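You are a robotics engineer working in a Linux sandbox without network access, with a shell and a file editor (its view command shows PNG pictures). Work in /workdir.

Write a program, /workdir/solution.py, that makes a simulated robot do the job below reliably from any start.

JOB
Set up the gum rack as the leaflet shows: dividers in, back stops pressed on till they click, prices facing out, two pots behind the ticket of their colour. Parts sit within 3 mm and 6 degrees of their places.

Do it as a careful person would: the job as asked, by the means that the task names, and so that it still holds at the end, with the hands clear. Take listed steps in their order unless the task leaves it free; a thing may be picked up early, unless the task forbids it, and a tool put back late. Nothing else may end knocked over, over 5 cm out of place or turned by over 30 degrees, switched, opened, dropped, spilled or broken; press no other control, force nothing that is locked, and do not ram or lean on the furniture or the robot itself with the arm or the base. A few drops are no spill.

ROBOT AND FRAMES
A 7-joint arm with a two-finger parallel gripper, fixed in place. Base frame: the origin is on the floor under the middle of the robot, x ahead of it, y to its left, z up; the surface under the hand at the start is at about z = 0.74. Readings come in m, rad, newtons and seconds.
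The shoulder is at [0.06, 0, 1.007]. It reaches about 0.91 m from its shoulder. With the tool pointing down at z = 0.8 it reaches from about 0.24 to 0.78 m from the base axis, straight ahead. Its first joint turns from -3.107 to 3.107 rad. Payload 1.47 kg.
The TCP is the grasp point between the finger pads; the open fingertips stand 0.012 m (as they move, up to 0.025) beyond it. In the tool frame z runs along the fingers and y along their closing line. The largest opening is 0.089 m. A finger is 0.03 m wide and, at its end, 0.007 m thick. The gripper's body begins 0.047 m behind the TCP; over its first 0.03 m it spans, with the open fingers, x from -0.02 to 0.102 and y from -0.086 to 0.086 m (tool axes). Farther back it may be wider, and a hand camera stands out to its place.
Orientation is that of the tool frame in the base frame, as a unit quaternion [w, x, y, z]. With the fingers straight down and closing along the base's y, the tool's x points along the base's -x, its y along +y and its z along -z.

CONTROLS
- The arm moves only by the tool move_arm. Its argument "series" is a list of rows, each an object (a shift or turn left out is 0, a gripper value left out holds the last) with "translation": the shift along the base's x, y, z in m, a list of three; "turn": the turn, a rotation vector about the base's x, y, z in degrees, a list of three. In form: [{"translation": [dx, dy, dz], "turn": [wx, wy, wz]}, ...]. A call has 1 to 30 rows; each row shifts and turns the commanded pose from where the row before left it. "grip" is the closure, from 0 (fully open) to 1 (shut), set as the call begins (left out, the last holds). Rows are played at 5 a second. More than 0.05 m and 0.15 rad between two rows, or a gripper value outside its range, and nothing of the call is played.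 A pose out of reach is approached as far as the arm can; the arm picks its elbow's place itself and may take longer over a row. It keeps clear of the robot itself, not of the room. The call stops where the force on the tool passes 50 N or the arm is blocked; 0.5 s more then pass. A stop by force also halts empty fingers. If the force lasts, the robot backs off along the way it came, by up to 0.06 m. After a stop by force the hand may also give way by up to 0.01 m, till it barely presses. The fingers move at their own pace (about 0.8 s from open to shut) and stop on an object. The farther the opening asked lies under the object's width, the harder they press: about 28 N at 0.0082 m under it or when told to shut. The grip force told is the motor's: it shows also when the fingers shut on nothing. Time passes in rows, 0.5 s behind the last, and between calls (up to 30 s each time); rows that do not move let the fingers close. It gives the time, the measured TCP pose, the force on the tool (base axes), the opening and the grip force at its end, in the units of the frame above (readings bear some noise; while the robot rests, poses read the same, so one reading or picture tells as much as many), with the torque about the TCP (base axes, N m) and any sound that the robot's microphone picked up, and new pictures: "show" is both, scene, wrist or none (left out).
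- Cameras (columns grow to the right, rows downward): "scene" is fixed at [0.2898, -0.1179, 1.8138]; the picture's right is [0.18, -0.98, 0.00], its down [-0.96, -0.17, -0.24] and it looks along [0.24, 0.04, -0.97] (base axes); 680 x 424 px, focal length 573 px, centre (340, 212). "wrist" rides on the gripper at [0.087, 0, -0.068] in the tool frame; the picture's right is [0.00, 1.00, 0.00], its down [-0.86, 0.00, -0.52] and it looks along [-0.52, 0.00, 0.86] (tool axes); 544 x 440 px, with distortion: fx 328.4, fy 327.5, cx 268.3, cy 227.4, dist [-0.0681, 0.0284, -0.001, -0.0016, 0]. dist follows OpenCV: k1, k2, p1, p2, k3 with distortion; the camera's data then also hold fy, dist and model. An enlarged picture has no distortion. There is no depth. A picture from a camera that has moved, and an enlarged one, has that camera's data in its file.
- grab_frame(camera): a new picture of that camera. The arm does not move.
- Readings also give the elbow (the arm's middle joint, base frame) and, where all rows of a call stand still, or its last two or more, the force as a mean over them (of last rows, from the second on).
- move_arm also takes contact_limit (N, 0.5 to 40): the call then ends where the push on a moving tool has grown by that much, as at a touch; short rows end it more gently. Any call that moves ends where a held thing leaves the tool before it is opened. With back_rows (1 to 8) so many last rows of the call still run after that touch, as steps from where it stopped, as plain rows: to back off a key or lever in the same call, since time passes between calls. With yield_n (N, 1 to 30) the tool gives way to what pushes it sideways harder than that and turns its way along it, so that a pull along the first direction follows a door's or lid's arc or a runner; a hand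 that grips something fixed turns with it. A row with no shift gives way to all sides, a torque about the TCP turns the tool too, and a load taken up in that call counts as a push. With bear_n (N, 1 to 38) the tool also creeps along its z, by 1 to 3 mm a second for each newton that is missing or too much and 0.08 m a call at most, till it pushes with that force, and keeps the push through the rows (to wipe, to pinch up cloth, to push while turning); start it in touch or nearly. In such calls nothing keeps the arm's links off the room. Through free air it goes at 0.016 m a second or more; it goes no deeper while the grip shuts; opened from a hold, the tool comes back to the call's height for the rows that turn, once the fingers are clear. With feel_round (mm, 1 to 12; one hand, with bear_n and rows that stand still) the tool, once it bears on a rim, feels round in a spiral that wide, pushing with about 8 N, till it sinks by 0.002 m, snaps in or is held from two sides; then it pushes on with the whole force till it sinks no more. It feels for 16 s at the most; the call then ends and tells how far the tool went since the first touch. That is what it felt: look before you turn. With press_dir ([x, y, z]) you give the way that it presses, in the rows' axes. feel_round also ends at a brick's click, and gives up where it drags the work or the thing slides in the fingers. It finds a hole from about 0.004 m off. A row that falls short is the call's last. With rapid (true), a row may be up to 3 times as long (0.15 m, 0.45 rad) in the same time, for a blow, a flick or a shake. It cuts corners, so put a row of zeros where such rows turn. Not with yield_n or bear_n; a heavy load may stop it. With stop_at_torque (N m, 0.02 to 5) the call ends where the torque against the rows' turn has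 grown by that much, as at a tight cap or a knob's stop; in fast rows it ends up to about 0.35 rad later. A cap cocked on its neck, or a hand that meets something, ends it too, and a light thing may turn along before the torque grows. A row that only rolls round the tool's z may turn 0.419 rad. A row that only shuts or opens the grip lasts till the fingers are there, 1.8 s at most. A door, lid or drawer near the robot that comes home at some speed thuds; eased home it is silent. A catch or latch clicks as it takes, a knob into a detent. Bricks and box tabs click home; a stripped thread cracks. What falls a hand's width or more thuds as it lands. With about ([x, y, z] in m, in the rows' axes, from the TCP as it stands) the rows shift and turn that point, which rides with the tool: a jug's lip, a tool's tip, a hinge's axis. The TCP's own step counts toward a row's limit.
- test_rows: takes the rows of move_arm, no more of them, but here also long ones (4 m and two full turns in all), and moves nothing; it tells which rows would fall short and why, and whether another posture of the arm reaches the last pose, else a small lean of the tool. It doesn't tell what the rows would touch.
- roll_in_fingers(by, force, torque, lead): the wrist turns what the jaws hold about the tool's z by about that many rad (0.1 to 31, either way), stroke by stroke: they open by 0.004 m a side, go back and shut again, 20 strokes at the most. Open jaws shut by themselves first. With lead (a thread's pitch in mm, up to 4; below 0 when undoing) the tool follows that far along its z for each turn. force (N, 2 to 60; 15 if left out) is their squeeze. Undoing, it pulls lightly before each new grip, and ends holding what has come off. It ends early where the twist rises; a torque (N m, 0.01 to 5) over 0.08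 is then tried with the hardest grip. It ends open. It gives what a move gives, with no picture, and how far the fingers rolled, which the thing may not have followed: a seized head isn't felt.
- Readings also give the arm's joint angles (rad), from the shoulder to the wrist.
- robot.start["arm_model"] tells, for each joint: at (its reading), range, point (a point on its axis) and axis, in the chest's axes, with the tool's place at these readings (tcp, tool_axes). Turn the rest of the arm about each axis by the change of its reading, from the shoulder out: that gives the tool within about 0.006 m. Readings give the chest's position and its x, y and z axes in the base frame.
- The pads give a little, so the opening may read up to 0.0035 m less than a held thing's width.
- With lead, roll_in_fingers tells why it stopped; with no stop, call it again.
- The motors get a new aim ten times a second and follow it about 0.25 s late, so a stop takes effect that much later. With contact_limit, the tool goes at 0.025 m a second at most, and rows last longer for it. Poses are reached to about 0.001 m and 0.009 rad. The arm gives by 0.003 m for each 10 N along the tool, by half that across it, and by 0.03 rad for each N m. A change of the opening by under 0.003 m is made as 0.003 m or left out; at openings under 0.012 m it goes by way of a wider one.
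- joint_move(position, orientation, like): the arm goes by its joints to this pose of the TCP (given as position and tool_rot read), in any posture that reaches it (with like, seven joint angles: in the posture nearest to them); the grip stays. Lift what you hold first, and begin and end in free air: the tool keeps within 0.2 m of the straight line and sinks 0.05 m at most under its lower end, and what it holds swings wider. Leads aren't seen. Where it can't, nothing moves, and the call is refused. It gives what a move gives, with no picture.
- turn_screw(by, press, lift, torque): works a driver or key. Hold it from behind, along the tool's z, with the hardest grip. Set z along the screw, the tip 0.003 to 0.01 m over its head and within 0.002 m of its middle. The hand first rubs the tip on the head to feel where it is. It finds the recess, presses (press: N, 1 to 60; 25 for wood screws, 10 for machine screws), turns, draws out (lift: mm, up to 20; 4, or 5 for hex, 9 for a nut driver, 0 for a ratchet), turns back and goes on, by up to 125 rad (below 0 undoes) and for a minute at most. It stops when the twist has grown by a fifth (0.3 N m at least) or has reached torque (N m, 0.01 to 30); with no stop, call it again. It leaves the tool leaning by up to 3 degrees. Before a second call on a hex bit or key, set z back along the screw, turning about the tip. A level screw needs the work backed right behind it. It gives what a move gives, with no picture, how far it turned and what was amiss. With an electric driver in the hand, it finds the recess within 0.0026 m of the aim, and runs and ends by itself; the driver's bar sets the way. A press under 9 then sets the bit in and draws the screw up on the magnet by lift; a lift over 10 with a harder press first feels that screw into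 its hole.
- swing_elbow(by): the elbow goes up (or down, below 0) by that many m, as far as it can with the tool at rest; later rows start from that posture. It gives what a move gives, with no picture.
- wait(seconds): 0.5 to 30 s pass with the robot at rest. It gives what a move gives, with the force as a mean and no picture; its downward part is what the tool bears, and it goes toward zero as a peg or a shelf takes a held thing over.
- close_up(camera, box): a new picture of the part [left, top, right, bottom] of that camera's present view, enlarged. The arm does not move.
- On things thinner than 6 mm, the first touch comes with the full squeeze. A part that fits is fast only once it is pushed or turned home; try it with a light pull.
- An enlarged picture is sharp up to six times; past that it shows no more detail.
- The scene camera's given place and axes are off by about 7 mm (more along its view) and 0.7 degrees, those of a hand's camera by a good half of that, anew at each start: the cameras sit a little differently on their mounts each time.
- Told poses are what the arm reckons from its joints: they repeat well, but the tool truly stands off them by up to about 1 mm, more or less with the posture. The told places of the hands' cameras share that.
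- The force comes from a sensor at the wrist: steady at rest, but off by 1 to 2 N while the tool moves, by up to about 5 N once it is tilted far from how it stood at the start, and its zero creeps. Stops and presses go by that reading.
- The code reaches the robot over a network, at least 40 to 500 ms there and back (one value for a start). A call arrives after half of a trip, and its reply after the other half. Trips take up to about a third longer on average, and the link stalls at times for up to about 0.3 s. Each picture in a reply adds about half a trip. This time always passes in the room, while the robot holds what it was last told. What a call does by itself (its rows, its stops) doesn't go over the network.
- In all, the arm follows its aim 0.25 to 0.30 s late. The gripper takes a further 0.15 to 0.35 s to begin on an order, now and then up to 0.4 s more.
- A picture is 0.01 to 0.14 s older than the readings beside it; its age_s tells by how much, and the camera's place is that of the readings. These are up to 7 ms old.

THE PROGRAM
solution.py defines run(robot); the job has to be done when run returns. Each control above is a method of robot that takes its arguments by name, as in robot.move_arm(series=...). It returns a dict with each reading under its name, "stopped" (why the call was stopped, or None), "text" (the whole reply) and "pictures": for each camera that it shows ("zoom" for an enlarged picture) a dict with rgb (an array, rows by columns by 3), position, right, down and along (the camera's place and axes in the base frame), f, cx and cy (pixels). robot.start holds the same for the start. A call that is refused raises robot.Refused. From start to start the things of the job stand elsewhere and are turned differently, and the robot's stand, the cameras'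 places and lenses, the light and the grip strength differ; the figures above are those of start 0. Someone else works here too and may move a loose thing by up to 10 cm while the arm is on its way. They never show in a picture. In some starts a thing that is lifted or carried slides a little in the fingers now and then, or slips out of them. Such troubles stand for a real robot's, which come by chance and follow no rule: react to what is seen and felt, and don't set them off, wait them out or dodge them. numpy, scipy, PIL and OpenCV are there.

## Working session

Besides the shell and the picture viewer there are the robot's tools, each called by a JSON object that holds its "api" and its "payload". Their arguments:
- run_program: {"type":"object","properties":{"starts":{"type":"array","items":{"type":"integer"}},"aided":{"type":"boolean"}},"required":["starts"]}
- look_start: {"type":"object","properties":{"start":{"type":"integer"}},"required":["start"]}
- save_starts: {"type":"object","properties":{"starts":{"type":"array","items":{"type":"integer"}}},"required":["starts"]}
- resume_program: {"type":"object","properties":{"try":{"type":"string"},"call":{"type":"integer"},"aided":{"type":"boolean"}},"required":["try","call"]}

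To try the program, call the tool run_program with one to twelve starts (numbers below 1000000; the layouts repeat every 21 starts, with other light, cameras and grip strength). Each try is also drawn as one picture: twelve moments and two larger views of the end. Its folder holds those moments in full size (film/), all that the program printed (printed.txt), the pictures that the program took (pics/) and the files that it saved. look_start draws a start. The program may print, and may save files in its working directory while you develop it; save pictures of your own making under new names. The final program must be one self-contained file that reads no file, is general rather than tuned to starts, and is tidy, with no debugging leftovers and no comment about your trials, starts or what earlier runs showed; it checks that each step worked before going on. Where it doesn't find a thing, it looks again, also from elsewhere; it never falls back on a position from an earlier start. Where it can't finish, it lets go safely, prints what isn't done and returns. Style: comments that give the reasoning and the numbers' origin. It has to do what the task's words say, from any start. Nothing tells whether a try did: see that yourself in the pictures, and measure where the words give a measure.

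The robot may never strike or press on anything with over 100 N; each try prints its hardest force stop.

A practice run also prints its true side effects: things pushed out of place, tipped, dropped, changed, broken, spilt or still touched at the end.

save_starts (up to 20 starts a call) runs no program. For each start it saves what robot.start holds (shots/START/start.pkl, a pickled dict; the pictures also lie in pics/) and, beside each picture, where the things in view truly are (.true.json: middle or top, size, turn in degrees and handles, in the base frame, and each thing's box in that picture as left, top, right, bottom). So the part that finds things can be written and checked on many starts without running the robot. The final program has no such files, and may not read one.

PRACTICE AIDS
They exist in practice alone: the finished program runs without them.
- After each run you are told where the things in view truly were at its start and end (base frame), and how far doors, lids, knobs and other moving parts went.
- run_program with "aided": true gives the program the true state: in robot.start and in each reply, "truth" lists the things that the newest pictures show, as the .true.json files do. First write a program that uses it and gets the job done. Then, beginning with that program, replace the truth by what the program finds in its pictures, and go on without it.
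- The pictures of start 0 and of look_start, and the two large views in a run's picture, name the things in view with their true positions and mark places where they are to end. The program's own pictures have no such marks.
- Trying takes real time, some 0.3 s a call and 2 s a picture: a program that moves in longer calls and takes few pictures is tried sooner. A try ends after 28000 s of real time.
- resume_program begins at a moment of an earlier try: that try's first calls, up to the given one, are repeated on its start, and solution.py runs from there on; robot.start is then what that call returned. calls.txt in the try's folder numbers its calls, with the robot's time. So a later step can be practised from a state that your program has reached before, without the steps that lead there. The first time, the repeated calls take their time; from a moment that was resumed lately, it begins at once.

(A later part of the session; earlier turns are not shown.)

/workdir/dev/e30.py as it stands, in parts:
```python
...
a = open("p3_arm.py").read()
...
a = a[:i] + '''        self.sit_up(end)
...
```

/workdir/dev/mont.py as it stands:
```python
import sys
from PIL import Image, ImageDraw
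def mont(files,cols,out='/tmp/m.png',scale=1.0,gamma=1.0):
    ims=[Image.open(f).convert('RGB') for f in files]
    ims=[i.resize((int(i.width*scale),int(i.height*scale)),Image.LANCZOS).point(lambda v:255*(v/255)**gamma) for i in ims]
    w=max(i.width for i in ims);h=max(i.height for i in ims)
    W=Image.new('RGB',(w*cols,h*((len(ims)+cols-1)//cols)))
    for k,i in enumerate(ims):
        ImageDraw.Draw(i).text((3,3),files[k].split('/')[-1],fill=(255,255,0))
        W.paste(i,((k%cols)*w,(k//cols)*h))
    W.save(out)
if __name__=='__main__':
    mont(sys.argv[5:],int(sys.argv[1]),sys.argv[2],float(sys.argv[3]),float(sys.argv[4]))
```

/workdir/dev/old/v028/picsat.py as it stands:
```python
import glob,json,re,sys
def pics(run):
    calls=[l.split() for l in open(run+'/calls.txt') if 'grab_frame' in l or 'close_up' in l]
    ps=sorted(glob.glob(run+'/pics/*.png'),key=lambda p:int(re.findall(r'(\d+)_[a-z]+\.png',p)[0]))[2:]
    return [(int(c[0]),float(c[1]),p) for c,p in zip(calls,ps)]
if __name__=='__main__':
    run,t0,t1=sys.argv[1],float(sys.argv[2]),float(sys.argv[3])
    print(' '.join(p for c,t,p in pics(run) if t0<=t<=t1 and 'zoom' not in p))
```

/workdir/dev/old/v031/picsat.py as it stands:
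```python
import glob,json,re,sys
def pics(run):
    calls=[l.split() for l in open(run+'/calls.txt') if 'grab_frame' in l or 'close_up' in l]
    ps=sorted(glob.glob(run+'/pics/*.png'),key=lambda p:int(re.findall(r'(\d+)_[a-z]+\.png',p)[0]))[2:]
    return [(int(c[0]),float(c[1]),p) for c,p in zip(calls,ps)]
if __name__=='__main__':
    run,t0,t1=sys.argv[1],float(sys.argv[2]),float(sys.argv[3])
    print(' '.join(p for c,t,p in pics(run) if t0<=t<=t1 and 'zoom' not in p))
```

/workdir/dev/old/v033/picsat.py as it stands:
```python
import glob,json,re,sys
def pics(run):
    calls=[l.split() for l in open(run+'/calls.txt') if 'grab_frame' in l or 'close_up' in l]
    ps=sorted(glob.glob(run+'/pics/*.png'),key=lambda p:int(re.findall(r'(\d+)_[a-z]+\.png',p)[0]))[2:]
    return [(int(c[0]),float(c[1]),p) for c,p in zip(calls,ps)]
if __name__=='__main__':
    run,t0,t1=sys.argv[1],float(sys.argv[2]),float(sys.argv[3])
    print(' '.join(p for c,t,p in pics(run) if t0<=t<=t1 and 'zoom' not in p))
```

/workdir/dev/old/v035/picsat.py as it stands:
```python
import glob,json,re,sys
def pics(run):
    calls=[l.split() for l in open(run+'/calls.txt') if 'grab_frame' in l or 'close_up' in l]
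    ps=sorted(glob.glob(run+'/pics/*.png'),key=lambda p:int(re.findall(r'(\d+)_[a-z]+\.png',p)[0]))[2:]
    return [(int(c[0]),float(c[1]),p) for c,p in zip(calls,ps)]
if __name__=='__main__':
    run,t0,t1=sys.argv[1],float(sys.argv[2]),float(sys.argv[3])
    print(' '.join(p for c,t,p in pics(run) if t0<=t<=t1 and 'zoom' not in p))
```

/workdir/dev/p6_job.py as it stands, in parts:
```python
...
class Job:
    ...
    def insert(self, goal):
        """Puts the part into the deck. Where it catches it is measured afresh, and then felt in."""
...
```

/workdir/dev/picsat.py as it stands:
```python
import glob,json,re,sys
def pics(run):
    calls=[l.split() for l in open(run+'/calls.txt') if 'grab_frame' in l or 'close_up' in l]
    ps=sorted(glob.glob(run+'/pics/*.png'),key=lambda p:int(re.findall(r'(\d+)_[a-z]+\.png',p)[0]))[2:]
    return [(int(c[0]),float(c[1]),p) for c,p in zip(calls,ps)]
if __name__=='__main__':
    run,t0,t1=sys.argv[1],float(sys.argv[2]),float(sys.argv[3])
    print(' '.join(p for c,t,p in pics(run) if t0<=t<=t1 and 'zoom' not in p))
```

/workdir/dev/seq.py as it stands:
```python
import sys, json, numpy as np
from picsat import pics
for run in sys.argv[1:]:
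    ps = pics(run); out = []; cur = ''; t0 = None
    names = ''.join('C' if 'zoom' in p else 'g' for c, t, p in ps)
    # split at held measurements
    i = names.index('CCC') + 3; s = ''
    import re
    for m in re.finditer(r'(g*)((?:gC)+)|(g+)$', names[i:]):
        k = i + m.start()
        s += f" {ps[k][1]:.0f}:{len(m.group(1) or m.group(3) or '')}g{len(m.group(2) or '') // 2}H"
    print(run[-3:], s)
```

View /tmp/a.png

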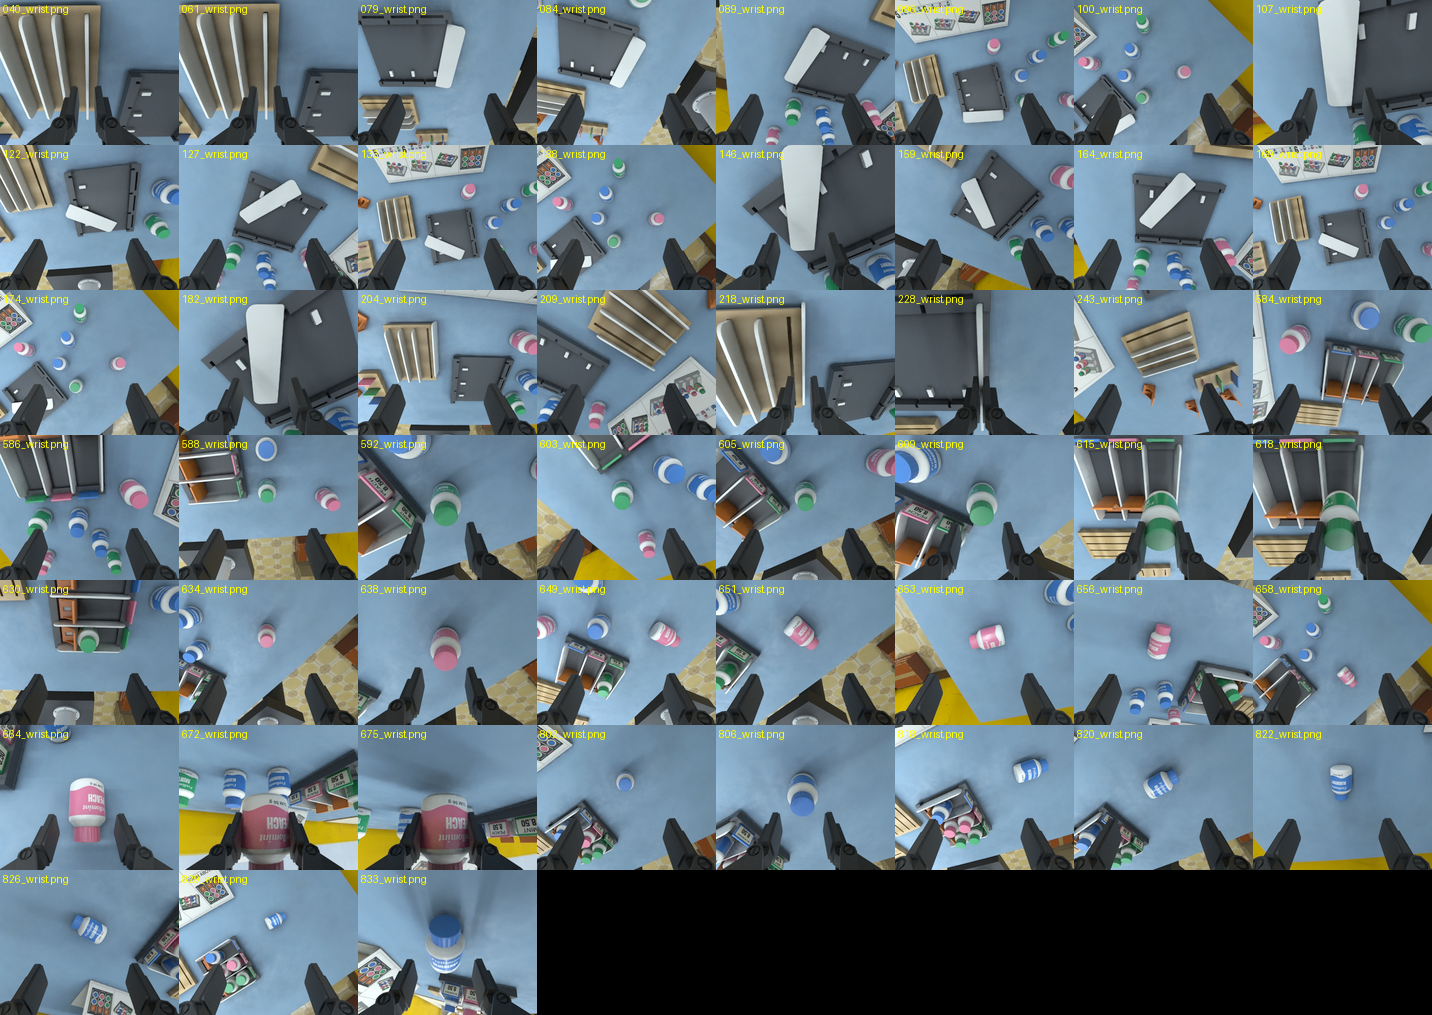

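View /tmp/b.png

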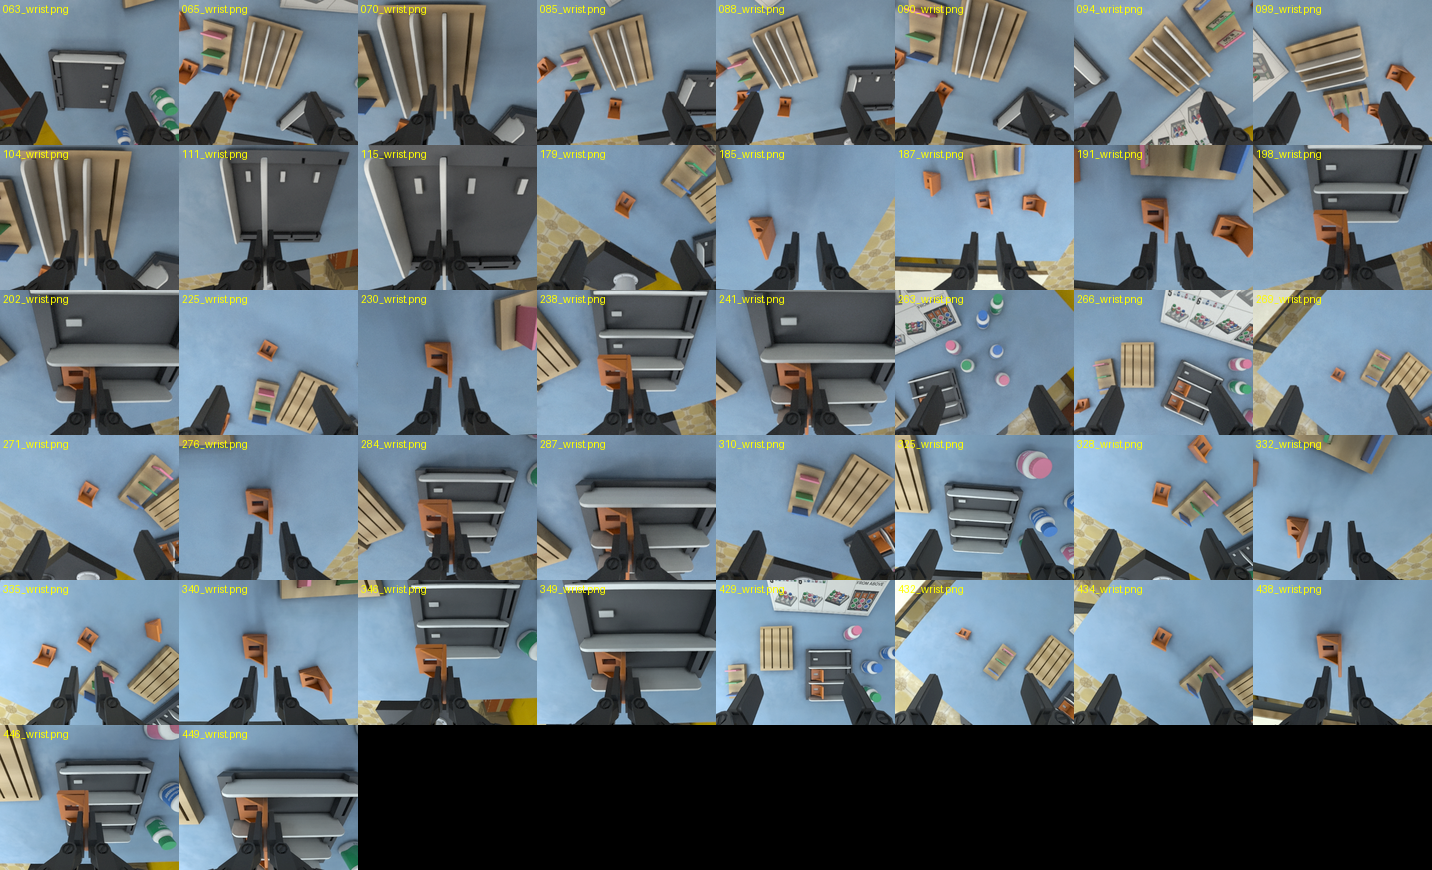

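{"api": "run_program", "payload": {"starts": [284,285,286,287,288,289,290,291,292,293]}}

```text
start 284: the program ran to its end; ended at 1027 s after 593 calls; force stops 0; side effects: none; picture: runs/049_start284/film.png
truly, at the start (base frame, m): lane deck middle [0.458, 0.03, 0.752], turned 108.0 degrees; lane divider middle [0.547, 0.319, 0.772], turned -92.0 degrees; lane divider middle [0.545, 0.285, 0.772], turned -92.0 degrees; lane divider middle [0.544, 0.251, 0.772], turned -92.0 degrees; lane divider middle [0.543, 0.217, 0.772], turned -92.0 degrees; mint price ticket middle [0.637, 0.402, 0.774], turned -93.0 degrees; mint gum pot middle [0.671, -0.38, 0.78], turned -11.0 degrees; mint gum pot middle [0.516, -0.15, 0.78], turned -22.0 degrees; peach price ticket middle [0.685, 0.4, 0.774], turned -93.0 degrees; peach gum pot middle [0.7, -0.078, 0.78], turned 48.0 degrees; peach gum pot middle [0.456, -0.337, 0.78], turned 19.0 degrees; blueberry price ticket middle [0.589, 0.405, 0.774], turned -93.0 degrees; blueberry gum pot middle [0.629, -0.272, 0.78], turned 14.0 degrees; blueberry gum pot middle [0.422, -0.206, 0.78], turned 43.0 degrees; back stop middle [0.452, 0.507, 0.771], turned -120.0 degrees; back stop middle [0.645, 0.517, 0.771], turned -74.0 degrees
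truly, at the end (base frame, m): lane deck middle [0.458, 0.03, 0.752], turned 108.0 degrees; lane divider middle [0.427, 0.117, 0.773], turned -72.0 degrees; lane divider middle [0.446, 0.058, 0.773], turned -71.0 degrees; lane divider middle [0.466, 0.0, 0.773], turned -72.0 degrees; lane divider middle [0.486, -0.059, 0.773], turned -72.0 degrees; mint price ticket middle [0.561, -0.002, 0.775], turned 108.0 degrees; mint gum pot middle [0.522, -0.014, 0.792], turned 38.0 degrees; mint gum pot middle [0.473, -0.031, 0.792], turned 12.0 degrees; peach price ticket middle [0.542, 0.058, 0.775], turned 108.0 degrees; peach gum pot middle [0.502, 0.045, 0.792], turned 66.0 degrees; peach gum pot middle [0.453, 0.028, 0.792], turned 83.0 degrees; blueberry price ticket middle [0.521, 0.115, 0.775], turned 108.0 degrees; blueberry gum pot middle [0.484, 0.104, 0.792], turned 63.0 degrees; blueberry gum pot middle [0.434, 0.088, 0.792], turned 91.0 degrees; back stop middle [0.428, -0.046, 0.782], turned 108.0 degrees; back stop middle [0.388, 0.072, 0.782], turned 108.0 degrees
The rack is set up.

start 285: the program ran to its end; ended at 1038 s after 627 calls; force stops 0; side effects: none; picture: runs/049_start285/film.png
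truly, at the start (base frame, m): lane deck middle [0.655, -0.016, 0.752], turned 101.0 degrees; lane divider middle [0.672, 0.241, 0.772], turned -90.0 degrees; lane divider middle [0.673, 0.207, 0.772], turned -90.0 degrees; lane divider middle [0.673, 0.173, 0.772], turned -90.0 degrees; lane divider middle [0.673, 0.139, 0.772], turned -90.0 degrees; mint price ticket middle [0.502, 0.339, 0.774], turned -104.0 degrees; mint gum pot middle [0.526, -0.454, 0.78], turned 6.0 degrees; mint gum pot middle [0.478, -0.14, 0.78], turned -107.0 degrees; peach price ticket middle [0.549, 0.327, 0.774], turned -104.0 degrees; peach gum pot middle [0.626, -0.221, 0.78], turned 35.0 degrees; peach gum pot middle [0.428, -0.288, 0.78], turned -39.0 degrees; blueberry price ticket middle [0.456, 0.35, 0.774], turned -104.0 degrees; blueberry gum pot middle [0.668, -0.329, 0.78], turned 15.0 degrees; blueberry gum pot middle [0.508, -0.324, 0.78], turned -6.0 degrees; back stop middle [0.484, 0.443, 0.771], turned -65.0 degrees; back stop middle [0.771, 0.382, 0.771], turned -69.0 degrees
truly, at the end (base frame, m): lane deck middle [0.655, -0.015, 0.752], turned 101.0 degrees; lane divider middle [0.636, 0.076, 0.773], turned -79.0 degrees; lane divider middle [0.647, 0.015, 0.773], turned -79.0 degrees; lane divider middle [0.659, -0.046, 0.773], turned -79.0 degrees; lane divider middle [0.67, -0.107, 0.773], turned -79.0 degrees; mint price ticket middle [0.753, -0.059, 0.775], turned 101.0 degrees; mint gum pot middle [0.712, -0.067, 0.792], turned 63.0 degrees; mint gum pot middle [0.661, -0.076, 0.792], turned -81.0 degrees; peach price ticket middle [0.742, 0.002, 0.775], turned 101.0 degrees; peach gum pot middle [0.701, -0.006, 0.792], turned 60.0 degrees; peach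 gum pot middle [0.649, -0.016, 0.792], turned 17.0 degrees; blueberry price ticket middle [0.729, 0.063, 0.775], turned 101.0 degrees; blueberry gum pot middle [0.638, 0.046, 0.792], turned 56.0 degrees; blueberry gum pot middle [0.689, 0.055, 0.792], turned 36.0 degrees; back stop middle [0.614, -0.086, 0.782], turned 101.0 degrees; back stop middle [0.591, 0.036, 0.782], turned 102.0 degrees
The rack is set up.

start 286: the program ran to its end; ended at 994 s after 588 calls; force stops 0; side effects: none; picture: runs/049_start286/film.png
truly, at the start (base frame, m): lane deck middle [0.473, -0.06, 0.752], turned 12.0 degrees; lane divider middle [0.648, 0.216, 0.772], turned -93.0 degrees; lane divider middle [0.646, 0.182, 0.772], turned -93.0 degrees; lane divider middle [0.644, 0.148, 0.772], turned -93.0 degrees; lane divider middle [0.642, 0.114, 0.772], turned -93.0 degrees; mint price ticket middle [0.583, 0.301, 0.774], turned -95.0 degrees; mint gum pot middle [0.664, -0.503, 0.78], turned -37.0 degrees; mint gum pot middle [0.424, -0.249, 0.78], turned 3.0 degrees; peach price ticket middle [0.631, 0.296, 0.774], turned -95.0 degrees; peach gum pot middle [0.528, -0.232, 0.78], turned 38.0 degrees; peach gum pot middle [0.418, -0.447, 0.78], turned -25.0 degrees; blueberry price ticket middle [0.535, 0.305, 0.774], turned -95.0 degrees; blueberry gum pot middle [0.61, -0.386, 0.78], turned 60.0 degrees; blueberry gum pot middle [0.614, -0.289, 0.78], turned 33.0 degrees; back stop middle [0.4, 0.304, 0.771], turned -109.0 degrees; back stop middle [0.741, 0.36, 0.771], turned -123.0 degrees
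truly, at the end (base frame, m): lane deck middle [0.472, -0.059, 0.752], turned 12.0 degrees; lane divider middle [0.562, -0.037, 0.773], turned 12.0 degrees; lane divider middle [0.502, -0.05, 0.773], turned 12.0 degrees; lane divider middle [0.441, -0.063, 0.773], turned 12.0 degrees; lane divider middle [0.381, -0.077, 0.773], turned 12.0 degrees; mint price ticket middle [0.428, -0.158, 0.775], turned 12.0 degrees; mint gum pot middle [0.42, -0.117, 0.792], turned -72.0 degrees; mint gum pot middle [0.411, -0.066, 0.792], turned 135.0 degrees; peach price ticket middle [0.49, -0.146, 0.775], turned 12.0 degrees; peach gum pot middle [0.471, -0.054, 0.792], turned -11.0 degrees; peach gum pot middle [0.481, -0.103, 0.792], turned -57.0 degrees; blueberry price ticket middle [0.551, -0.132, 0.775], turned 12.0 degrees; blueberry gum pot middle [0.543, -0.091, 0.791], turned -168.0 degrees; blueberry gum pot middle [0.531, -0.04, 0.792], turned -14.0 degrees; back stop middle [0.4, -0.02, 0.782], turned 13.0 degrees; back stop middle [0.521, 0.005, 0.782], turned 12.0 degrees
The rack is set up.

start 287: the program ran to its end; ended at 928 s after 535 calls; force stops 0; side effects: none; picture: runs/049_start287/film.png
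truly, at the start (base frame, m): lane deck middle [0.547, -0.059, 0.752], turned -86.0 degrees; lane divider middle [0.63, 0.212, 0.772], turned -85.0 degrees; lane divider middle [0.633, 0.178, 0.772], turned -85.0 degrees; lane divider middle [0.636, 0.144, 0.772], turned -85.0 degrees; lane divider middle [0.638, 0.111, 0.772], turned -85.0 degrees; mint price ticket middle [0.605, 0.298, 0.774], turned -82.0 degrees; mint gum pot middle [0.693, -0.43, 0.78], turned -116.0 degrees; mint gum pot middle [0.431, -0.255, 0.78], turned -48.0 degrees; peach price ticket middle [0.653, 0.304, 0.774], turned -82.0 degrees; peach gum pot middle [0.68, -0.24, 0.78], turned -9.0 degrees; peach gum pot middle [0.42, -0.434, 0.78], turned -127.0 degrees; blueberry price ticket middle [0.558, 0.291, 0.774], turned -82.0 degrees; blueberry gum pot middle [0.645, -0.343, 0.78], turned 76.0 degrees; blueberry gum pot middle [0.564, -0.279, 0.78], turned 14.0 degrees; back stop middle [0.39, 0.258, 0.771], turned -87.0 degrees; back stop middle [0.744, 0.301, 0.771], turned -114.0 degrees
truly, at the end (base frame, m): lane deck middle [0.547, -0.059, 0.752], turned -86.0 degrees; lane divider middle [0.557, -0.152, 0.773], turned -86.0 degrees; lane divider middle [0.552, -0.09, 0.773], turned -86.0 degrees; lane divider middle [0.548, -0.028, 0.773], turned -86.0 degrees; lane divider middle [0.542, 0.034, 0.773], turned -86.0 degrees; mint price ticket middle [0.455, -0.004, 0.775], turned -86.0 degrees; mint gum pot middle [0.497, -0.001, 0.792], turned -82.0 degrees; mint gum pot middle [0.549, 0.003, 0.792], turned -13.0 degrees; peach price ticket middle [0.46, -0.066, 0.775], turned -86.0 degrees; peach gum pot middle [0.501, -0.062, 0.792], turned 10.0 degrees; peach gum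 pot middle [0.553, -0.058, 0.792], turned -77.0 degrees; blueberry price ticket middle [0.464, -0.127, 0.775], turned -86.0 degrees; blueberry gum pot middle [0.507, -0.124, 0.792], turned 112.0 degrees; blueberry gum pot middle [0.558, -0.12, 0.792], turned 48.0 degrees; back stop middle [0.595, 0.006, 0.782], turned -86.0 degrees; back stop middle [0.604, -0.117, 0.782], turned -86.0 degrees
The rack is set up.

start 288: the program ran to its end; ended at 1012 s after 578 calls; force stops 0; side effects: none; picture: runs/049_start288/film.png
truly, at the start (base frame, m): lane deck middle [0.634, 0.007, 0.752], turned 1.0 degrees; lane divider middle [0.628, 0.266, 0.772], turned -88.0 degrees; lane divider middle [0.629, 0.232, 0.772], turned -88.0 degrees; lane divider middle [0.63, 0.198, 0.772], turned -88.0 degrees; lane divider middle [0.631, 0.164, 0.772], turned -88.0 degrees; mint price ticket middle [0.573, 0.354, 0.774], turned -91.0 degrees; mint gum pot middle [0.755, -0.403, 0.78], turned -70.0 degrees; mint gum pot middle [0.646, -0.151, 0.78], turned -40.0 degrees; peach price ticket middle [0.621, 0.354, 0.774], turned -91.0 degrees; peach gum pot middle [0.531, -0.202, 0.78], turned 20.0 degrees; peach gum pot middle [0.517, -0.39, 0.78], turned 28.0 degrees; blueberry price ticket middle [0.525, 0.355, 0.774], turned -91.0 degrees; blueberry gum pot middle [0.682, -0.316, 0.78], turned 52.0 degrees; blueberry gum pot middle [0.405, -0.233, 0.78], turned 19.0 degrees; back stop middle [0.422, 0.331, 0.771], turned -106.0 degrees; back stop middle [0.767, 0.404, 0.771], turned -117.0 degrees
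truly, at the end (base frame, m): lane deck middle [0.634, 0.007, 0.752], turned 1.0 degrees; lane divider middle [0.727, 0.012, 0.773], turned 1.0 degrees; lane divider middle [0.665, 0.011, 0.773], turned 1.0 degrees; lane divider middle [0.603, 0.009, 0.773], turned 1.0 degrees; lane divider middle [0.541, 0.008, 0.773], turned 1.0 degrees; mint price ticket middle [0.574, -0.081, 0.775], turned 1.0 degrees; mint gum pot middle [0.573, -0.04, 0.792], turned 50.0 degrees; mint gum pot middle [0.572, 0.013, 0.792], turned 64.0 degrees; peach price ticket middle [0.636, -0.08, 0.775], turned 1.0 degrees; peach gum pot middle [0.634, 0.013, 0.792], turned -39.0 degrees; peach gum pot middle [0.635, -0.039, 0.792], turned -15.0 degrees; blueberry price ticket middle [0.698, -0.079, 0.775], turned 1.0 degrees; blueberry gum pot middle [0.697, -0.037, 0.792], turned -8.0 degrees; blueberry gum pot middle [0.696, 0.016, 0.792], turned 139.0 degrees; back stop middle [0.571, 0.059, 0.782], turned 2.0 degrees; back stop middle [0.695, 0.062, 0.782], turned 1.0 degrees
The rack is set up.

start 289: the program ran to its end; ended at 1191 s after 734 calls; force stops 0; side effects: none; picture: runs/049_start289/film.png
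truly, at the start (base frame, m): lane deck middle [0.64, -0.068, 0.752], turned 81.0 degrees; lane divider middle [0.636, 0.206, 0.772], turned -99.0 degrees; lane divider middle [0.631, 0.172, 0.772], turned -99.0 degrees; lane divider middle [0.626, 0.139, 0.772], turned -99.0 degrees; lane divider middle [0.621, 0.105, 0.772], turned -99.0 degrees; mint price ticket middle [0.682, 0.304, 0.774], turned -90.0 degrees; mint gum pot middle [0.505, -0.523, 0.78], turned -113.0 degrees; mint gum pot middle [0.467, -0.12, 0.78], turned -35.0 degrees; peach price ticket middle [0.73, 0.303, 0.774], turned -90.0 degrees; peach gum pot middle [0.69, -0.26, 0.78], turned 60.0 degrees; peach gum pot middle [0.409, -0.38, 0.78], turned 6.0 degrees; blueberry price ticket middle [0.634, 0.304, 0.774], turned -90.0 degrees; blueberry gum pot middle [0.693, -0.363, 0.78], turned 19.0 degrees; blueberry gum pot middle [0.604, -0.267, 0.78], turned 42.0 degrees; back stop middle [0.529, 0.3, 0.771], turned -99.0 degrees; back stop middle [0.66, 0.41, 0.771], turned -77.0 degrees
truly, at the end (base frame, m): lane deck middle [0.64, -0.067, 0.752], turned 81.0 degrees; lane divider middle [0.653, 0.024, 0.773], turned -99.0 degrees; lane divider middle [0.643, -0.035, 0.773], turned -99.0 degrees; lane divider middle [0.633, -0.097, 0.773], turned -99.0 degrees; lane divider middle [0.623, -0.159, 0.773], turned -99.0 degrees; mint price ticket middle [0.717, -0.142, 0.775], turned 81.0 degrees; mint gum pot middle [0.677, -0.136, 0.792], turned -39.0 degrees; mint gum pot middle [0.624, -0.128, 0.792], turned -23.0 degrees; peach price ticket middle [0.727, -0.081, 0.775], turned 81.0 degrees; peach gum pot middle [0.687, -0.074, 0.792], turned 82.0 degrees; peach gum pot middle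 [0.635, -0.067, 0.792], turned 42.0 degrees; blueberry price ticket middle [0.737, -0.019, 0.775], turned 81.0 degrees; blueberry gum pot middle [0.696, -0.014, 0.792], turned 40.0 degrees; blueberry gum pot middle [0.645, -0.005, 0.792], turned 107.0 degrees; back stop middle [0.578, -0.12, 0.782], turned 81.0 degrees; back stop middle [0.598, 0.002, 0.782], turned 80.0 degrees
The rack is set up.

start 290: the program ran to its end; ended at 1222 s after 725 calls; force stops 0; side effects: none; picture: runs/049_start290/film.png
truly, at the start (base frame, m): lane deck middle [0.457, 0.032, 0.752], turned -83.0 degrees; lane divider middle [0.646, 0.306, 0.772], turned -93.0 degrees; lane divider middle [0.644, 0.272, 0.772], turned -93.0 degrees; lane divider middle [0.642, 0.238, 0.772], turned -93.0 degrees; lane divider middle [0.64, 0.204, 0.772], turned -93.0 degrees; mint price ticket middle [0.561, 0.393, 0.774], turned -99.0 degrees; mint gum pot middle [0.601, -0.394, 0.78], turned -25.0 degrees; mint gum pot middle [0.445, -0.15, 0.78], turned -29.0 degrees; peach price ticket middle [0.608, 0.386, 0.774], turned -99.0 degrees; peach gum pot middle [0.741, -0.131, 0.78], turned 46.0 degrees; peach gum pot middle [0.483, -0.315, 0.78], turned -14.0 degrees; blueberry price ticket middle [0.513, 0.4, 0.774], turned -99.0 degrees; blueberry gum pot middle [0.635, -0.187, 0.78], turned 81.0 degrees; blueberry gum pot middle [0.535, -0.134, 0.78], turned 40.0 degrees; back stop middle [0.417, 0.445, 0.771], turned -62.0 degrees; back stop middle [0.651, 0.531, 0.771], turned -90.0 degrees
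truly, at the end (base frame, m): lane deck middle [0.458, 0.03, 0.752], turned -84.0 degrees; lane divider middle [0.471, -0.062, 0.773], turned -84.0 degrees; lane divider middle [0.464, -0.001, 0.773], turned -84.0 degrees; lane divider middle [0.458, 0.06, 0.773], turned -84.0 degrees; lane divider middle [0.451, 0.123, 0.773], turned -84.0 degrees; mint price ticket middle [0.364, 0.083, 0.775], turned -84.0 degrees; mint gum pot middle [0.407, 0.087, 0.792], turned 14.0 degrees; mint gum pot middle [0.458, 0.091, 0.792], turned -7.0 degrees; peach price ticket middle [0.371, 0.02, 0.775], turned -84.0 degrees; peach gum pot middle [0.413, 0.026, 0.792], turned 67.0 degrees; peach gum pot middle [0.464, 0.032, 0.792], turned 21.0 degrees; blueberry price ticket middle [0.376, -0.042, 0.775], turned -84.0 degrees; blueberry gum pot middle [0.419, -0.035, 0.792], turned 104.0 degrees; blueberry gum pot middle [0.472, -0.03, 0.792], turned 62.0 degrees; back stop middle [0.504, 0.098, 0.782], turned -84.0 degrees; back stop middle [0.517, -0.026, 0.782], turned -84.0 degrees
The rack is set up.

start 291: the program ran to its end; ended at 1180 s after 695 calls; force stops 0; side effects: none; picture: runs/049_start291/film.png
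truly, at the start (base frame, m): lane deck middle [0.526, -0.035, 0.752], turned 92.0 degrees; lane divider middle [0.581, 0.252, 0.772], turned -98.0 degrees; lane divider middle [0.576, 0.218, 0.772], turned -98.0 degrees; lane divider middle [0.571, 0.185, 0.772], turned -98.0 degrees; lane divider middle [0.567, 0.151, 0.772], turned -98.0 degrees; mint price ticket middle [0.541, 0.344, 0.774], turned -83.0 degrees; mint gum pot middle [0.709, -0.301, 0.78], turned 6.0 degrees; mint gum pot middle [0.445, -0.199, 0.78], turned -25.0 degrees; peach price ticket middle [0.588, 0.35, 0.774], turned -83.0 degrees; peach gum pot middle [0.554, -0.205, 0.78], turned -1.0 degrees; peach gum pot middle [0.523, -0.408, 0.78], turned 18.0 degrees; blueberry price ticket middle [0.493, 0.338, 0.774], turned -83.0 degrees; blueberry gum pot middle [0.611, -0.354, 0.78], turned 42.0 degrees; blueberry gum pot middle [0.449, -0.3, 0.78], turned 2.0 degrees; back stop middle [0.416, 0.31, 0.771], turned -63.0 degrees; back stop middle [0.716, 0.456, 0.771], turned -104.0 degrees
truly, at the end (base frame, m): lane deck middle [0.527, -0.035, 0.752], turned 92.0 degrees; lane divider middle [0.522, 0.058, 0.773], turned -88.0 degrees; lane divider middle [0.524, -0.004, 0.773], turned -88.0 degrees; lane divider middle [0.526, -0.066, 0.773], turned -88.0 degrees; lane divider middle [0.528, -0.128, 0.773], turned -88.0 degrees; mint price ticket middle [0.617, -0.094, 0.775], turned 92.0 degrees; mint gum pot middle [0.575, -0.095, 0.792], turned 37.0 degrees; mint gum pot middle [0.524, -0.097, 0.792], turned 6.0 degrees; peach price ticket middle [0.613, -0.032, 0.775], turned 92.0 degrees; peach gum pot middle [0.521, -0.036, 0.792], turned 15.0 degrees; peach gum pot middle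 [0.574, -0.033, 0.792], turned 65.0 degrees; blueberry price ticket middle [0.613, 0.03, 0.775], turned 92.0 degrees; blueberry gum pot middle [0.571, 0.029, 0.792], turned 74.0 degrees; blueberry gum pot middle [0.52, 0.027, 0.792], turned 49.0 degrees; back stop middle [0.476, -0.099, 0.782], turned 93.0 degrees; back stop middle [0.472, 0.025, 0.782], turned 92.0 degrees
The rack is set up.

start 292: the program ran to its end; ended at 986 s after 612 calls; force stops 0; side effects: none; picture: runs/049_start292/film.png
truly, at the start (base frame, m): lane deck middle [0.482, -0.068, 0.752], turned 107.0 degrees; lane divider middle [0.549, 0.194, 0.772], turned -91.0 degrees; lane divider middle [0.549, 0.16, 0.772], turned -91.0 degrees; lane divider middle [0.548, 0.126, 0.772], turned -91.0 degrees; lane divider middle [0.548, 0.092, 0.772], turned -91.0 degrees; mint price ticket middle [0.603, 0.279, 0.774], turned -82.0 degrees; mint gum pot middle [0.689, -0.456, 0.78], turned -176.0 degrees; mint gum pot middle [0.5, -0.241, 0.78], turned -9.0 degrees; peach price ticket middle [0.651, 0.286, 0.774], turned -82.0 degrees; peach gum pot middle [0.692, -0.306, 0.78], turned 17.0 degrees; peach gum pot middle [0.581, -0.495, 0.78], turned -81.0 degrees; blueberry price ticket middle [0.556, 0.273, 0.774], turned -82.0 degrees; blueberry gum pot middle [0.605, -0.38, 0.78], turned 50.0 degrees; blueberry gum pot middle [0.462, -0.359, 0.78], turned 32.0 degrees; back stop middle [0.408, 0.37, 0.771], turned -109.0 degrees; back stop middle [0.783, 0.353, 0.771], turned -108.0 degrees
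truly, at the end (base frame, m): lane deck middle [0.482, -0.068, 0.752], turned 107.0 degrees; lane divider middle [0.452, 0.02, 0.773], turned -73.0 degrees; lane divider middle [0.471, -0.039, 0.773], turned -73.0 degrees; lane divider middle [0.489, -0.098, 0.773], turned -73.0 degrees; lane divider middle [0.508, -0.157, 0.773], turned -73.0 degrees; mint price ticket middle [0.584, -0.102, 0.775], turned 107.0 degrees; mint gum pot middle [0.545, -0.114, 0.792], turned -128.0 degrees; mint gum pot middle [0.496, -0.129, 0.792], turned 39.0 degrees; peach price ticket middle [0.566, -0.042, 0.775], turned 107.0 degrees; peach gum pot middle [0.476, -0.07, 0.792], turned 64.0 degrees; peach gum pot middle [0.525, -0.054, 0.792], turned -18.0 degrees; blueberry price ticket middle [0.548, 0.017, 0.775], turned 107.0 degrees; blueberry gum pot middle [0.508, 0.006, 0.792], turned 97.0 degrees; blueberry gum pot middle [0.458, -0.01, 0.792], turned 95.0 degrees; back stop middle [0.449, -0.143, 0.782], turned 108.0 degrees; back stop middle [0.413, -0.024, 0.782], turned 107.0 degrees
The rack is set up.

start 293: the program ran to its end; ended at 983 s after 574 calls; force stops 0; side effects: none; picture: runs/049_start293/film.png
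truly, at the start (base frame, m): lane deck middle [0.655, 0.004, 0.752], turned 2.0 degrees; lane divider middle [0.426, 0.276, 0.772], turned -72.0 degrees; lane divider middle [0.437, 0.244, 0.772], turned -72.0 degrees; lane divider middle [0.448, 0.211, 0.772], turned -72.0 degrees; lane divider middle [0.458, 0.179, 0.772], turned -72.0 degrees; mint price ticket middle [0.593, 0.381, 0.774], turned -81.0 degrees; mint gum pot middle [0.69, -0.402, 0.78], turned -10.0 degrees; mint gum pot middle [0.428, -0.085, 0.78], turned -50.0 degrees; peach price ticket middle [0.64, 0.388, 0.774], turned -81.0 degrees; peach gum pot middle [0.625, -0.174, 0.78], turned 34.0 degrees; peach gum pot middle [0.414, -0.311, 0.78], turned -5.0 degrees; blueberry price ticket middle [0.545, 0.374, 0.774], turned -81.0 degrees; blueberry gum pot middle [0.715, -0.274, 0.78], turned 45.0 degrees; blueberry gum pot middle [0.592, -0.254, 0.78], turned 7.0 degrees; back stop middle [0.449, 0.482, 0.771], turned -62.0 degrees; back stop middle [0.762, 0.414, 0.771], turned -65.0 degrees
truly, at the end (base frame, m): lane deck middle [0.655, 0.004, 0.752], turned 2.0 degrees; lane divider middle [0.748, 0.01, 0.773], turned 2.0 degrees; lane divider middle [0.685, 0.008, 0.773], turned 2.0 degrees; lane divider middle [0.624, 0.006, 0.773], turned 2.0 degrees; lane divider middle [0.562, 0.004, 0.773], turned 2.0 degrees; mint price ticket middle [0.595, -0.084, 0.775], turned 2.0 degrees; mint gum pot middle [0.594, -0.044, 0.792], turned -68.0 degrees; mint gum pot middle [0.592, 0.009, 0.792], turned 58.0 degrees; peach price ticket middle [0.658, -0.085, 0.775], turned 2.0 degrees; peach gum pot middle [0.657, -0.042, 0.792], turned -39.0 degrees; peach gum pot middle [0.654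, 0.01, 0.792], turned -47.0 degrees; blueberry price ticket middle [0.72, -0.081, 0.775], turned 2.0 degrees; blueberry gum pot middle [0.718, -0.04, 0.792], turned -13.0 degrees; blueberry gum pot middle [0.716, 0.012, 0.792], turned -51.0 degrees; back stop middle [0.653, 0.057, 0.782], turned 3.0 degrees; back stop middle [0.715, 0.059, 0.782], turned 3.0 degrees
The rack is set up.
```

```bash
cd /workdir && python3 dev/endchk.py <<'E'
284: 458 30 108|427 117 446 58 466 0 486 -59|561 -2 108 522 -14 473 -31|542 58 108 502 45 453 28|521 115 108 484 104 434 88|428 -46 388 72
285: 655 -15 101|636 76 647 15 659 -46 670 -107|753 -59 101 712 -67 661 -76|742 2 101 701 -6 649 -16|729 63 101 638 46 689 55|614 -86 591 36
286: 472 -59 12|562 -37 502 -50 441 -63 381 -77|428 -158 12 420 -117 411 -66|490 -146 12 471 -54 481 -103|551 -132 12 543 -91 531 -40|400 -20 521 5
287: 547 -59 -86|557 -152 552 -90 548 -28 542 34|455 -4 -86 497 -1 549 3|460 -66 -86 501 -62 553 -58|464 -127 -86 507 -124 558 -120|595 6 604 -117
288: 634 7 1|727 12 665 11 603 9 541 8|574 -81 1 573 -40 572 13|636 -80 1 634 13 635 -39|698 -79 1 697 -37 696 16|571 59 695 62
289: 640 -67 81|653 24 643 -35 633 -97 623 -159|717 -142 81 677 -136 624 -128|727 -81 81 687 -74 635 -67|737 -19 81 696 -14 645 -5|578 -120 598 2
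290: 458 30 -84|471 -62 464 -1 458 60 451 123|364 83 -84 407 87 458 91|371 20 -84 413 26 464 32|376 -42 -84 419 -35 472 -30|504 98 517 -26
291: 527 -35 92|522 58 524 -4 526 -66 528 -128|617 -94 92 575 -95 524 -97|613 -32 92 521 -36 574 -33|613 30 92 571 29 520 27|476 -99 472 25
292: 482 -68 107|452 20 471 -39 489 -98 508 -157|584 -102 107 545 -114 496 -129|566 -42 107 476 -70 525 -54|548 17 107 508 6 458 -10|449 -143 413 -24
293: 655 4 2|748 10 685 8 624 6 562 4|595 -84 2 594 -44 592 9|658 -85 2 657 -42 654 10|720 -81 2 718 -40 716 12|653 57 715 59
E
python3 dev/seq.py runs/049_start2*
python3 - <<'E'
from PIL import Image, ImageDraw
import glob,sys
sys.path.insert(0,'dev')
from picsat import pics
runs=sorted(glob.glob('runs/04[89]_start*'))
W=Image.new('RGB',(7*272,3*220))
for k,r in enumerate(runs):
    ps=[p for c,t,p in pics(r) if 'zoom' not in p]
    im=Image.open(ps[-7]).convert('RGB').resize((272,220),Image.LANCZOS).point(lambda v:255*(v/255)**0.8)
    ImageDraw.Draw(im).text((3,3),r[-3:],fill=(255,255,0))
    W.paste(im,((k%7)*272,(k//7)*220))
W.save('/tmp/a.png')
E
```

```text
284 {'div': 1.7, 'tick': 1.5, 'pot': 1.8, 'stop': 1.4} ticket yaw off [0.0, 0.0, 0.0]
285 {'div': 1.2, 'tick': 1.1, 'pot': 1.5, 'stop': 0.8} ticket yaw off [0.0, 0.0, 0.0]
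286 {'div': 1.2, 'tick': 1.6, 'pot': 1.0, 'stop': 1.0} ticket yaw off [0.0, 0.0, 0.0]
287 {'div': 1.1, 'tick': 0.9, 'pot': 1.4, 'stop': 0.8} ticket yaw off [0.0, 0.0, 0.0]
288 {'div': 1.0, 'tick': 0.7, 'pot': 1.9, 'stop': 0.9} ticket yaw off [0.0, 0.0, 0.0]
289 {'div': 1.5, 'tick': 1.0, 'pot': 1.8, 'stop': 0.8} ticket yaw off [0.0, 0.0, 0.0]
290 {'div': 1.3, 'tick': 1.9, 'pot': 1.9, 'stop': 0.8} ticket yaw off [0.0, 0.0, 0.0]
291 {'div': 0.8, 'tick': 1.4, 'pot': 1.3, 'stop': 0.3} ticket yaw off [0.0, 0.0, 0.0]
292 {'div': 1.4, 'tick': 0.5, 'pot': 1.6, 'stop': 0.5} ticket yaw off [0.0, 0.0, 0.0]
293 {'div': 1.0, 'tick': 1.9, 'pot': 1.4, 'stop': 0.2} ticket yaw off [0.0, 0.0, 0.0]
284  24:3g1H 58:2g2H 111:3g2H 165:3g2H 210:3g2H 260:3g2H 324:2g2H 381:3g2H 424:2g2H 475:4g2H 535:6g2H 611:6g2H 681:4g2H 731:3g2H 779:3g2H 827:3g2H 877:3g2H 924:3g2H 972:13g0H
285  49:2g2H 90:3g2H 139:3g2H 185:3g2H 228:3g2H 290:2g2H 345:3g2H 392:2g2H 447:4g2H 507:6g4H 599:6g2H 672:4g2H 723:3g2H 768:5g2H 823:3g2H 879:3g2H 922:6g2H 986:13g0H
286  19:3g1H 56:2g2H 101:3g2H 154:3g2H 198:3g2H 245:3g2H 306:2g2H 354:3g2H 403:2g2H 449:4g2H 511:6g2H 583:6g2H 661:4g2H 711:3g2H 750:3g2H 795:3g2H 844:3g2H 889:3g2H 938:13g0H
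287  50:2g2H 89:3g2H 133:3g2H 177:3g2H 228:3g2H 289:2g2H 344:2g2H 392:4g2H 446:6g2H 510:6g2H 579:4g2H 625:3g2H 674:3g2H 716:3g2H 771:3g2H 826:3g2H 871:13g0H
288  21:3g1H 62:2g2H 103:3g2H 149:3g2H 192:3g2H 238:3g2H 288:2g2H 334:3g2H 385:9g2H 487:4g2H 550:6g2H 620:6g2H 689:4g2H 738:3g2H 778:3g2H 821:3g2H 868:3g2H 913:3g2H 956:13g0H
289  48:2g4H 98:3g2H 134:3g4H 188:3g2H 225:3g2H 283:2g2H 338:2g2H 388:4g2H 448:6g2H 517:6g2H 585:12g2H 693:2g2H 727:3g2H 764:9g2H 868:6g2H 964:2g2H 1000:5g2H 1066:3g2H 1107:3g2H 1150:13g0H
290  43:2g2H 87:3g2H 131:3g2H 174:3g4H 238:3g2H 290:2g2H 336:3g2H 386:2g2H 435:26g4H 743:6g2H 804:9g2H 910:4g2H 952:3g2H 995:3g2H 1039:4g2H 1085:3g2H 1124:3g2H 1165:14g0H
291  15:3g1H 50:2g2H 91:3g2H 139:3g2H 181:3g2H 226:3g2H 288:7g2H 388:3g2H 440:2g2H 482:4g2H 546:25g2H 800:6g2H 868:4g2H 918:3g2H 959:3g2H 1002:3g2H 1044:3g2H 1089:3g2H 1136:13g0H
292  44:2g2H 83:3g2H 128:3g4H 181:3g2H 225:3g2H 279:2g2H 328:3g1H 362:1g2H 396:5g2H 486:4g2H 541:6g2H 608:7g2H 678:4g2H 722:3g2H 761:3g2H 801:4g2H 846:3g2H 892:3g2H 933:14g0H
293  19:3g1H 57:2g2H 100:3g2H 143:3g2H 188:3g2H 235:3g2H 295:2g2H 347:3g2H 390:2g2H 439:4g2H 501:6g2H 567:6g2H 644:4g2H 698:3g2H 745:3g2H 788:3g2H 835:3g2H 878:3g2H 923:13g0H
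```

View /tmp/a.png

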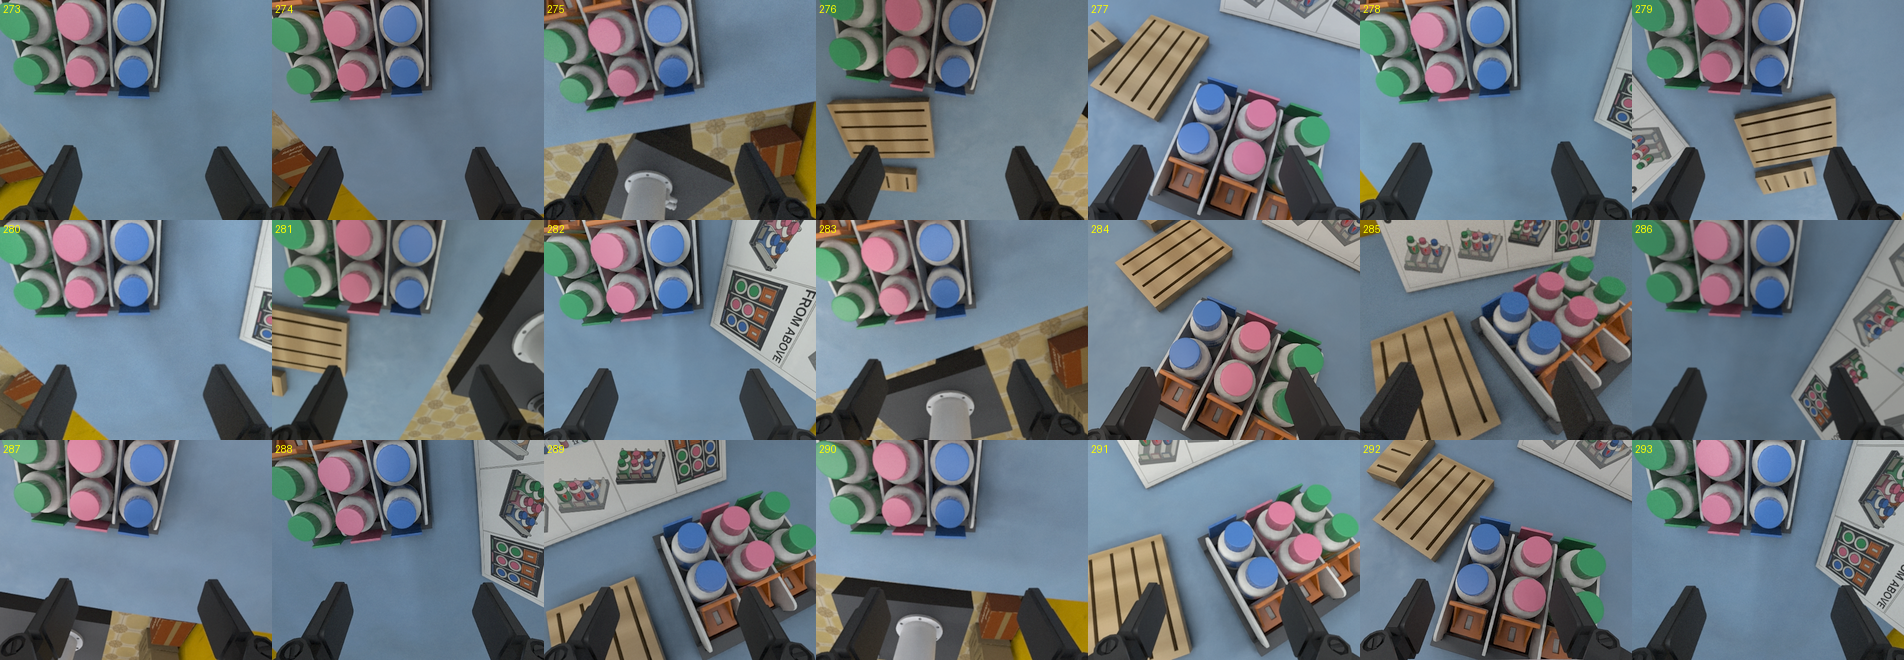

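```bash
cd /workdir && python3 - <<'E'
from PIL import Image, ImageDraw
import glob,sys
sys.path.insert(0,'dev')
from picsat import pics
runs=sorted(glob.glob('runs/04[89]_start*'))
W=Image.new('RGB',(7*272,6*200))
for k,r in enumerate(runs):
    ps=[p for c,t,p in pics(r) if 'zoom' not in p]
    for row,i in ((0,-10),(1,-4)):
        im=Image.open(ps[i]).convert('RGB').crop((0,0,544,400)).resize((272,200),Image.LANCZOS).point(lambda v:255*(v/255)**0.8)
        ImageDraw.Draw(im).text((3,3),r[-3:],fill=(255,255,0))
        W.paste(im,((k%7)*272,((k//7)*2+row)*200))
W.save('/tmp/a.png')
E
ev(){ f=($(python3 dev/picsat.py runs/049_start$1 $2 $3)); n=${#f[@]}; for i in $(seq 0 7); do echo ${f[$(( i*(n-1)/7 ))]}; done; }
python3 dev/mont.py 8 /tmp/b.png 0.33 0.8 $(ev 288 385 487) $(ev 289 585 693) $(ev 289 764 868) $(ev 289 868 964) $(ev 290 435 743) $(ev 290 804 910) $(ev 291 288 388) $(ev 291 546 800) $(ev 292 328 486)
```

```text
(no output)
```

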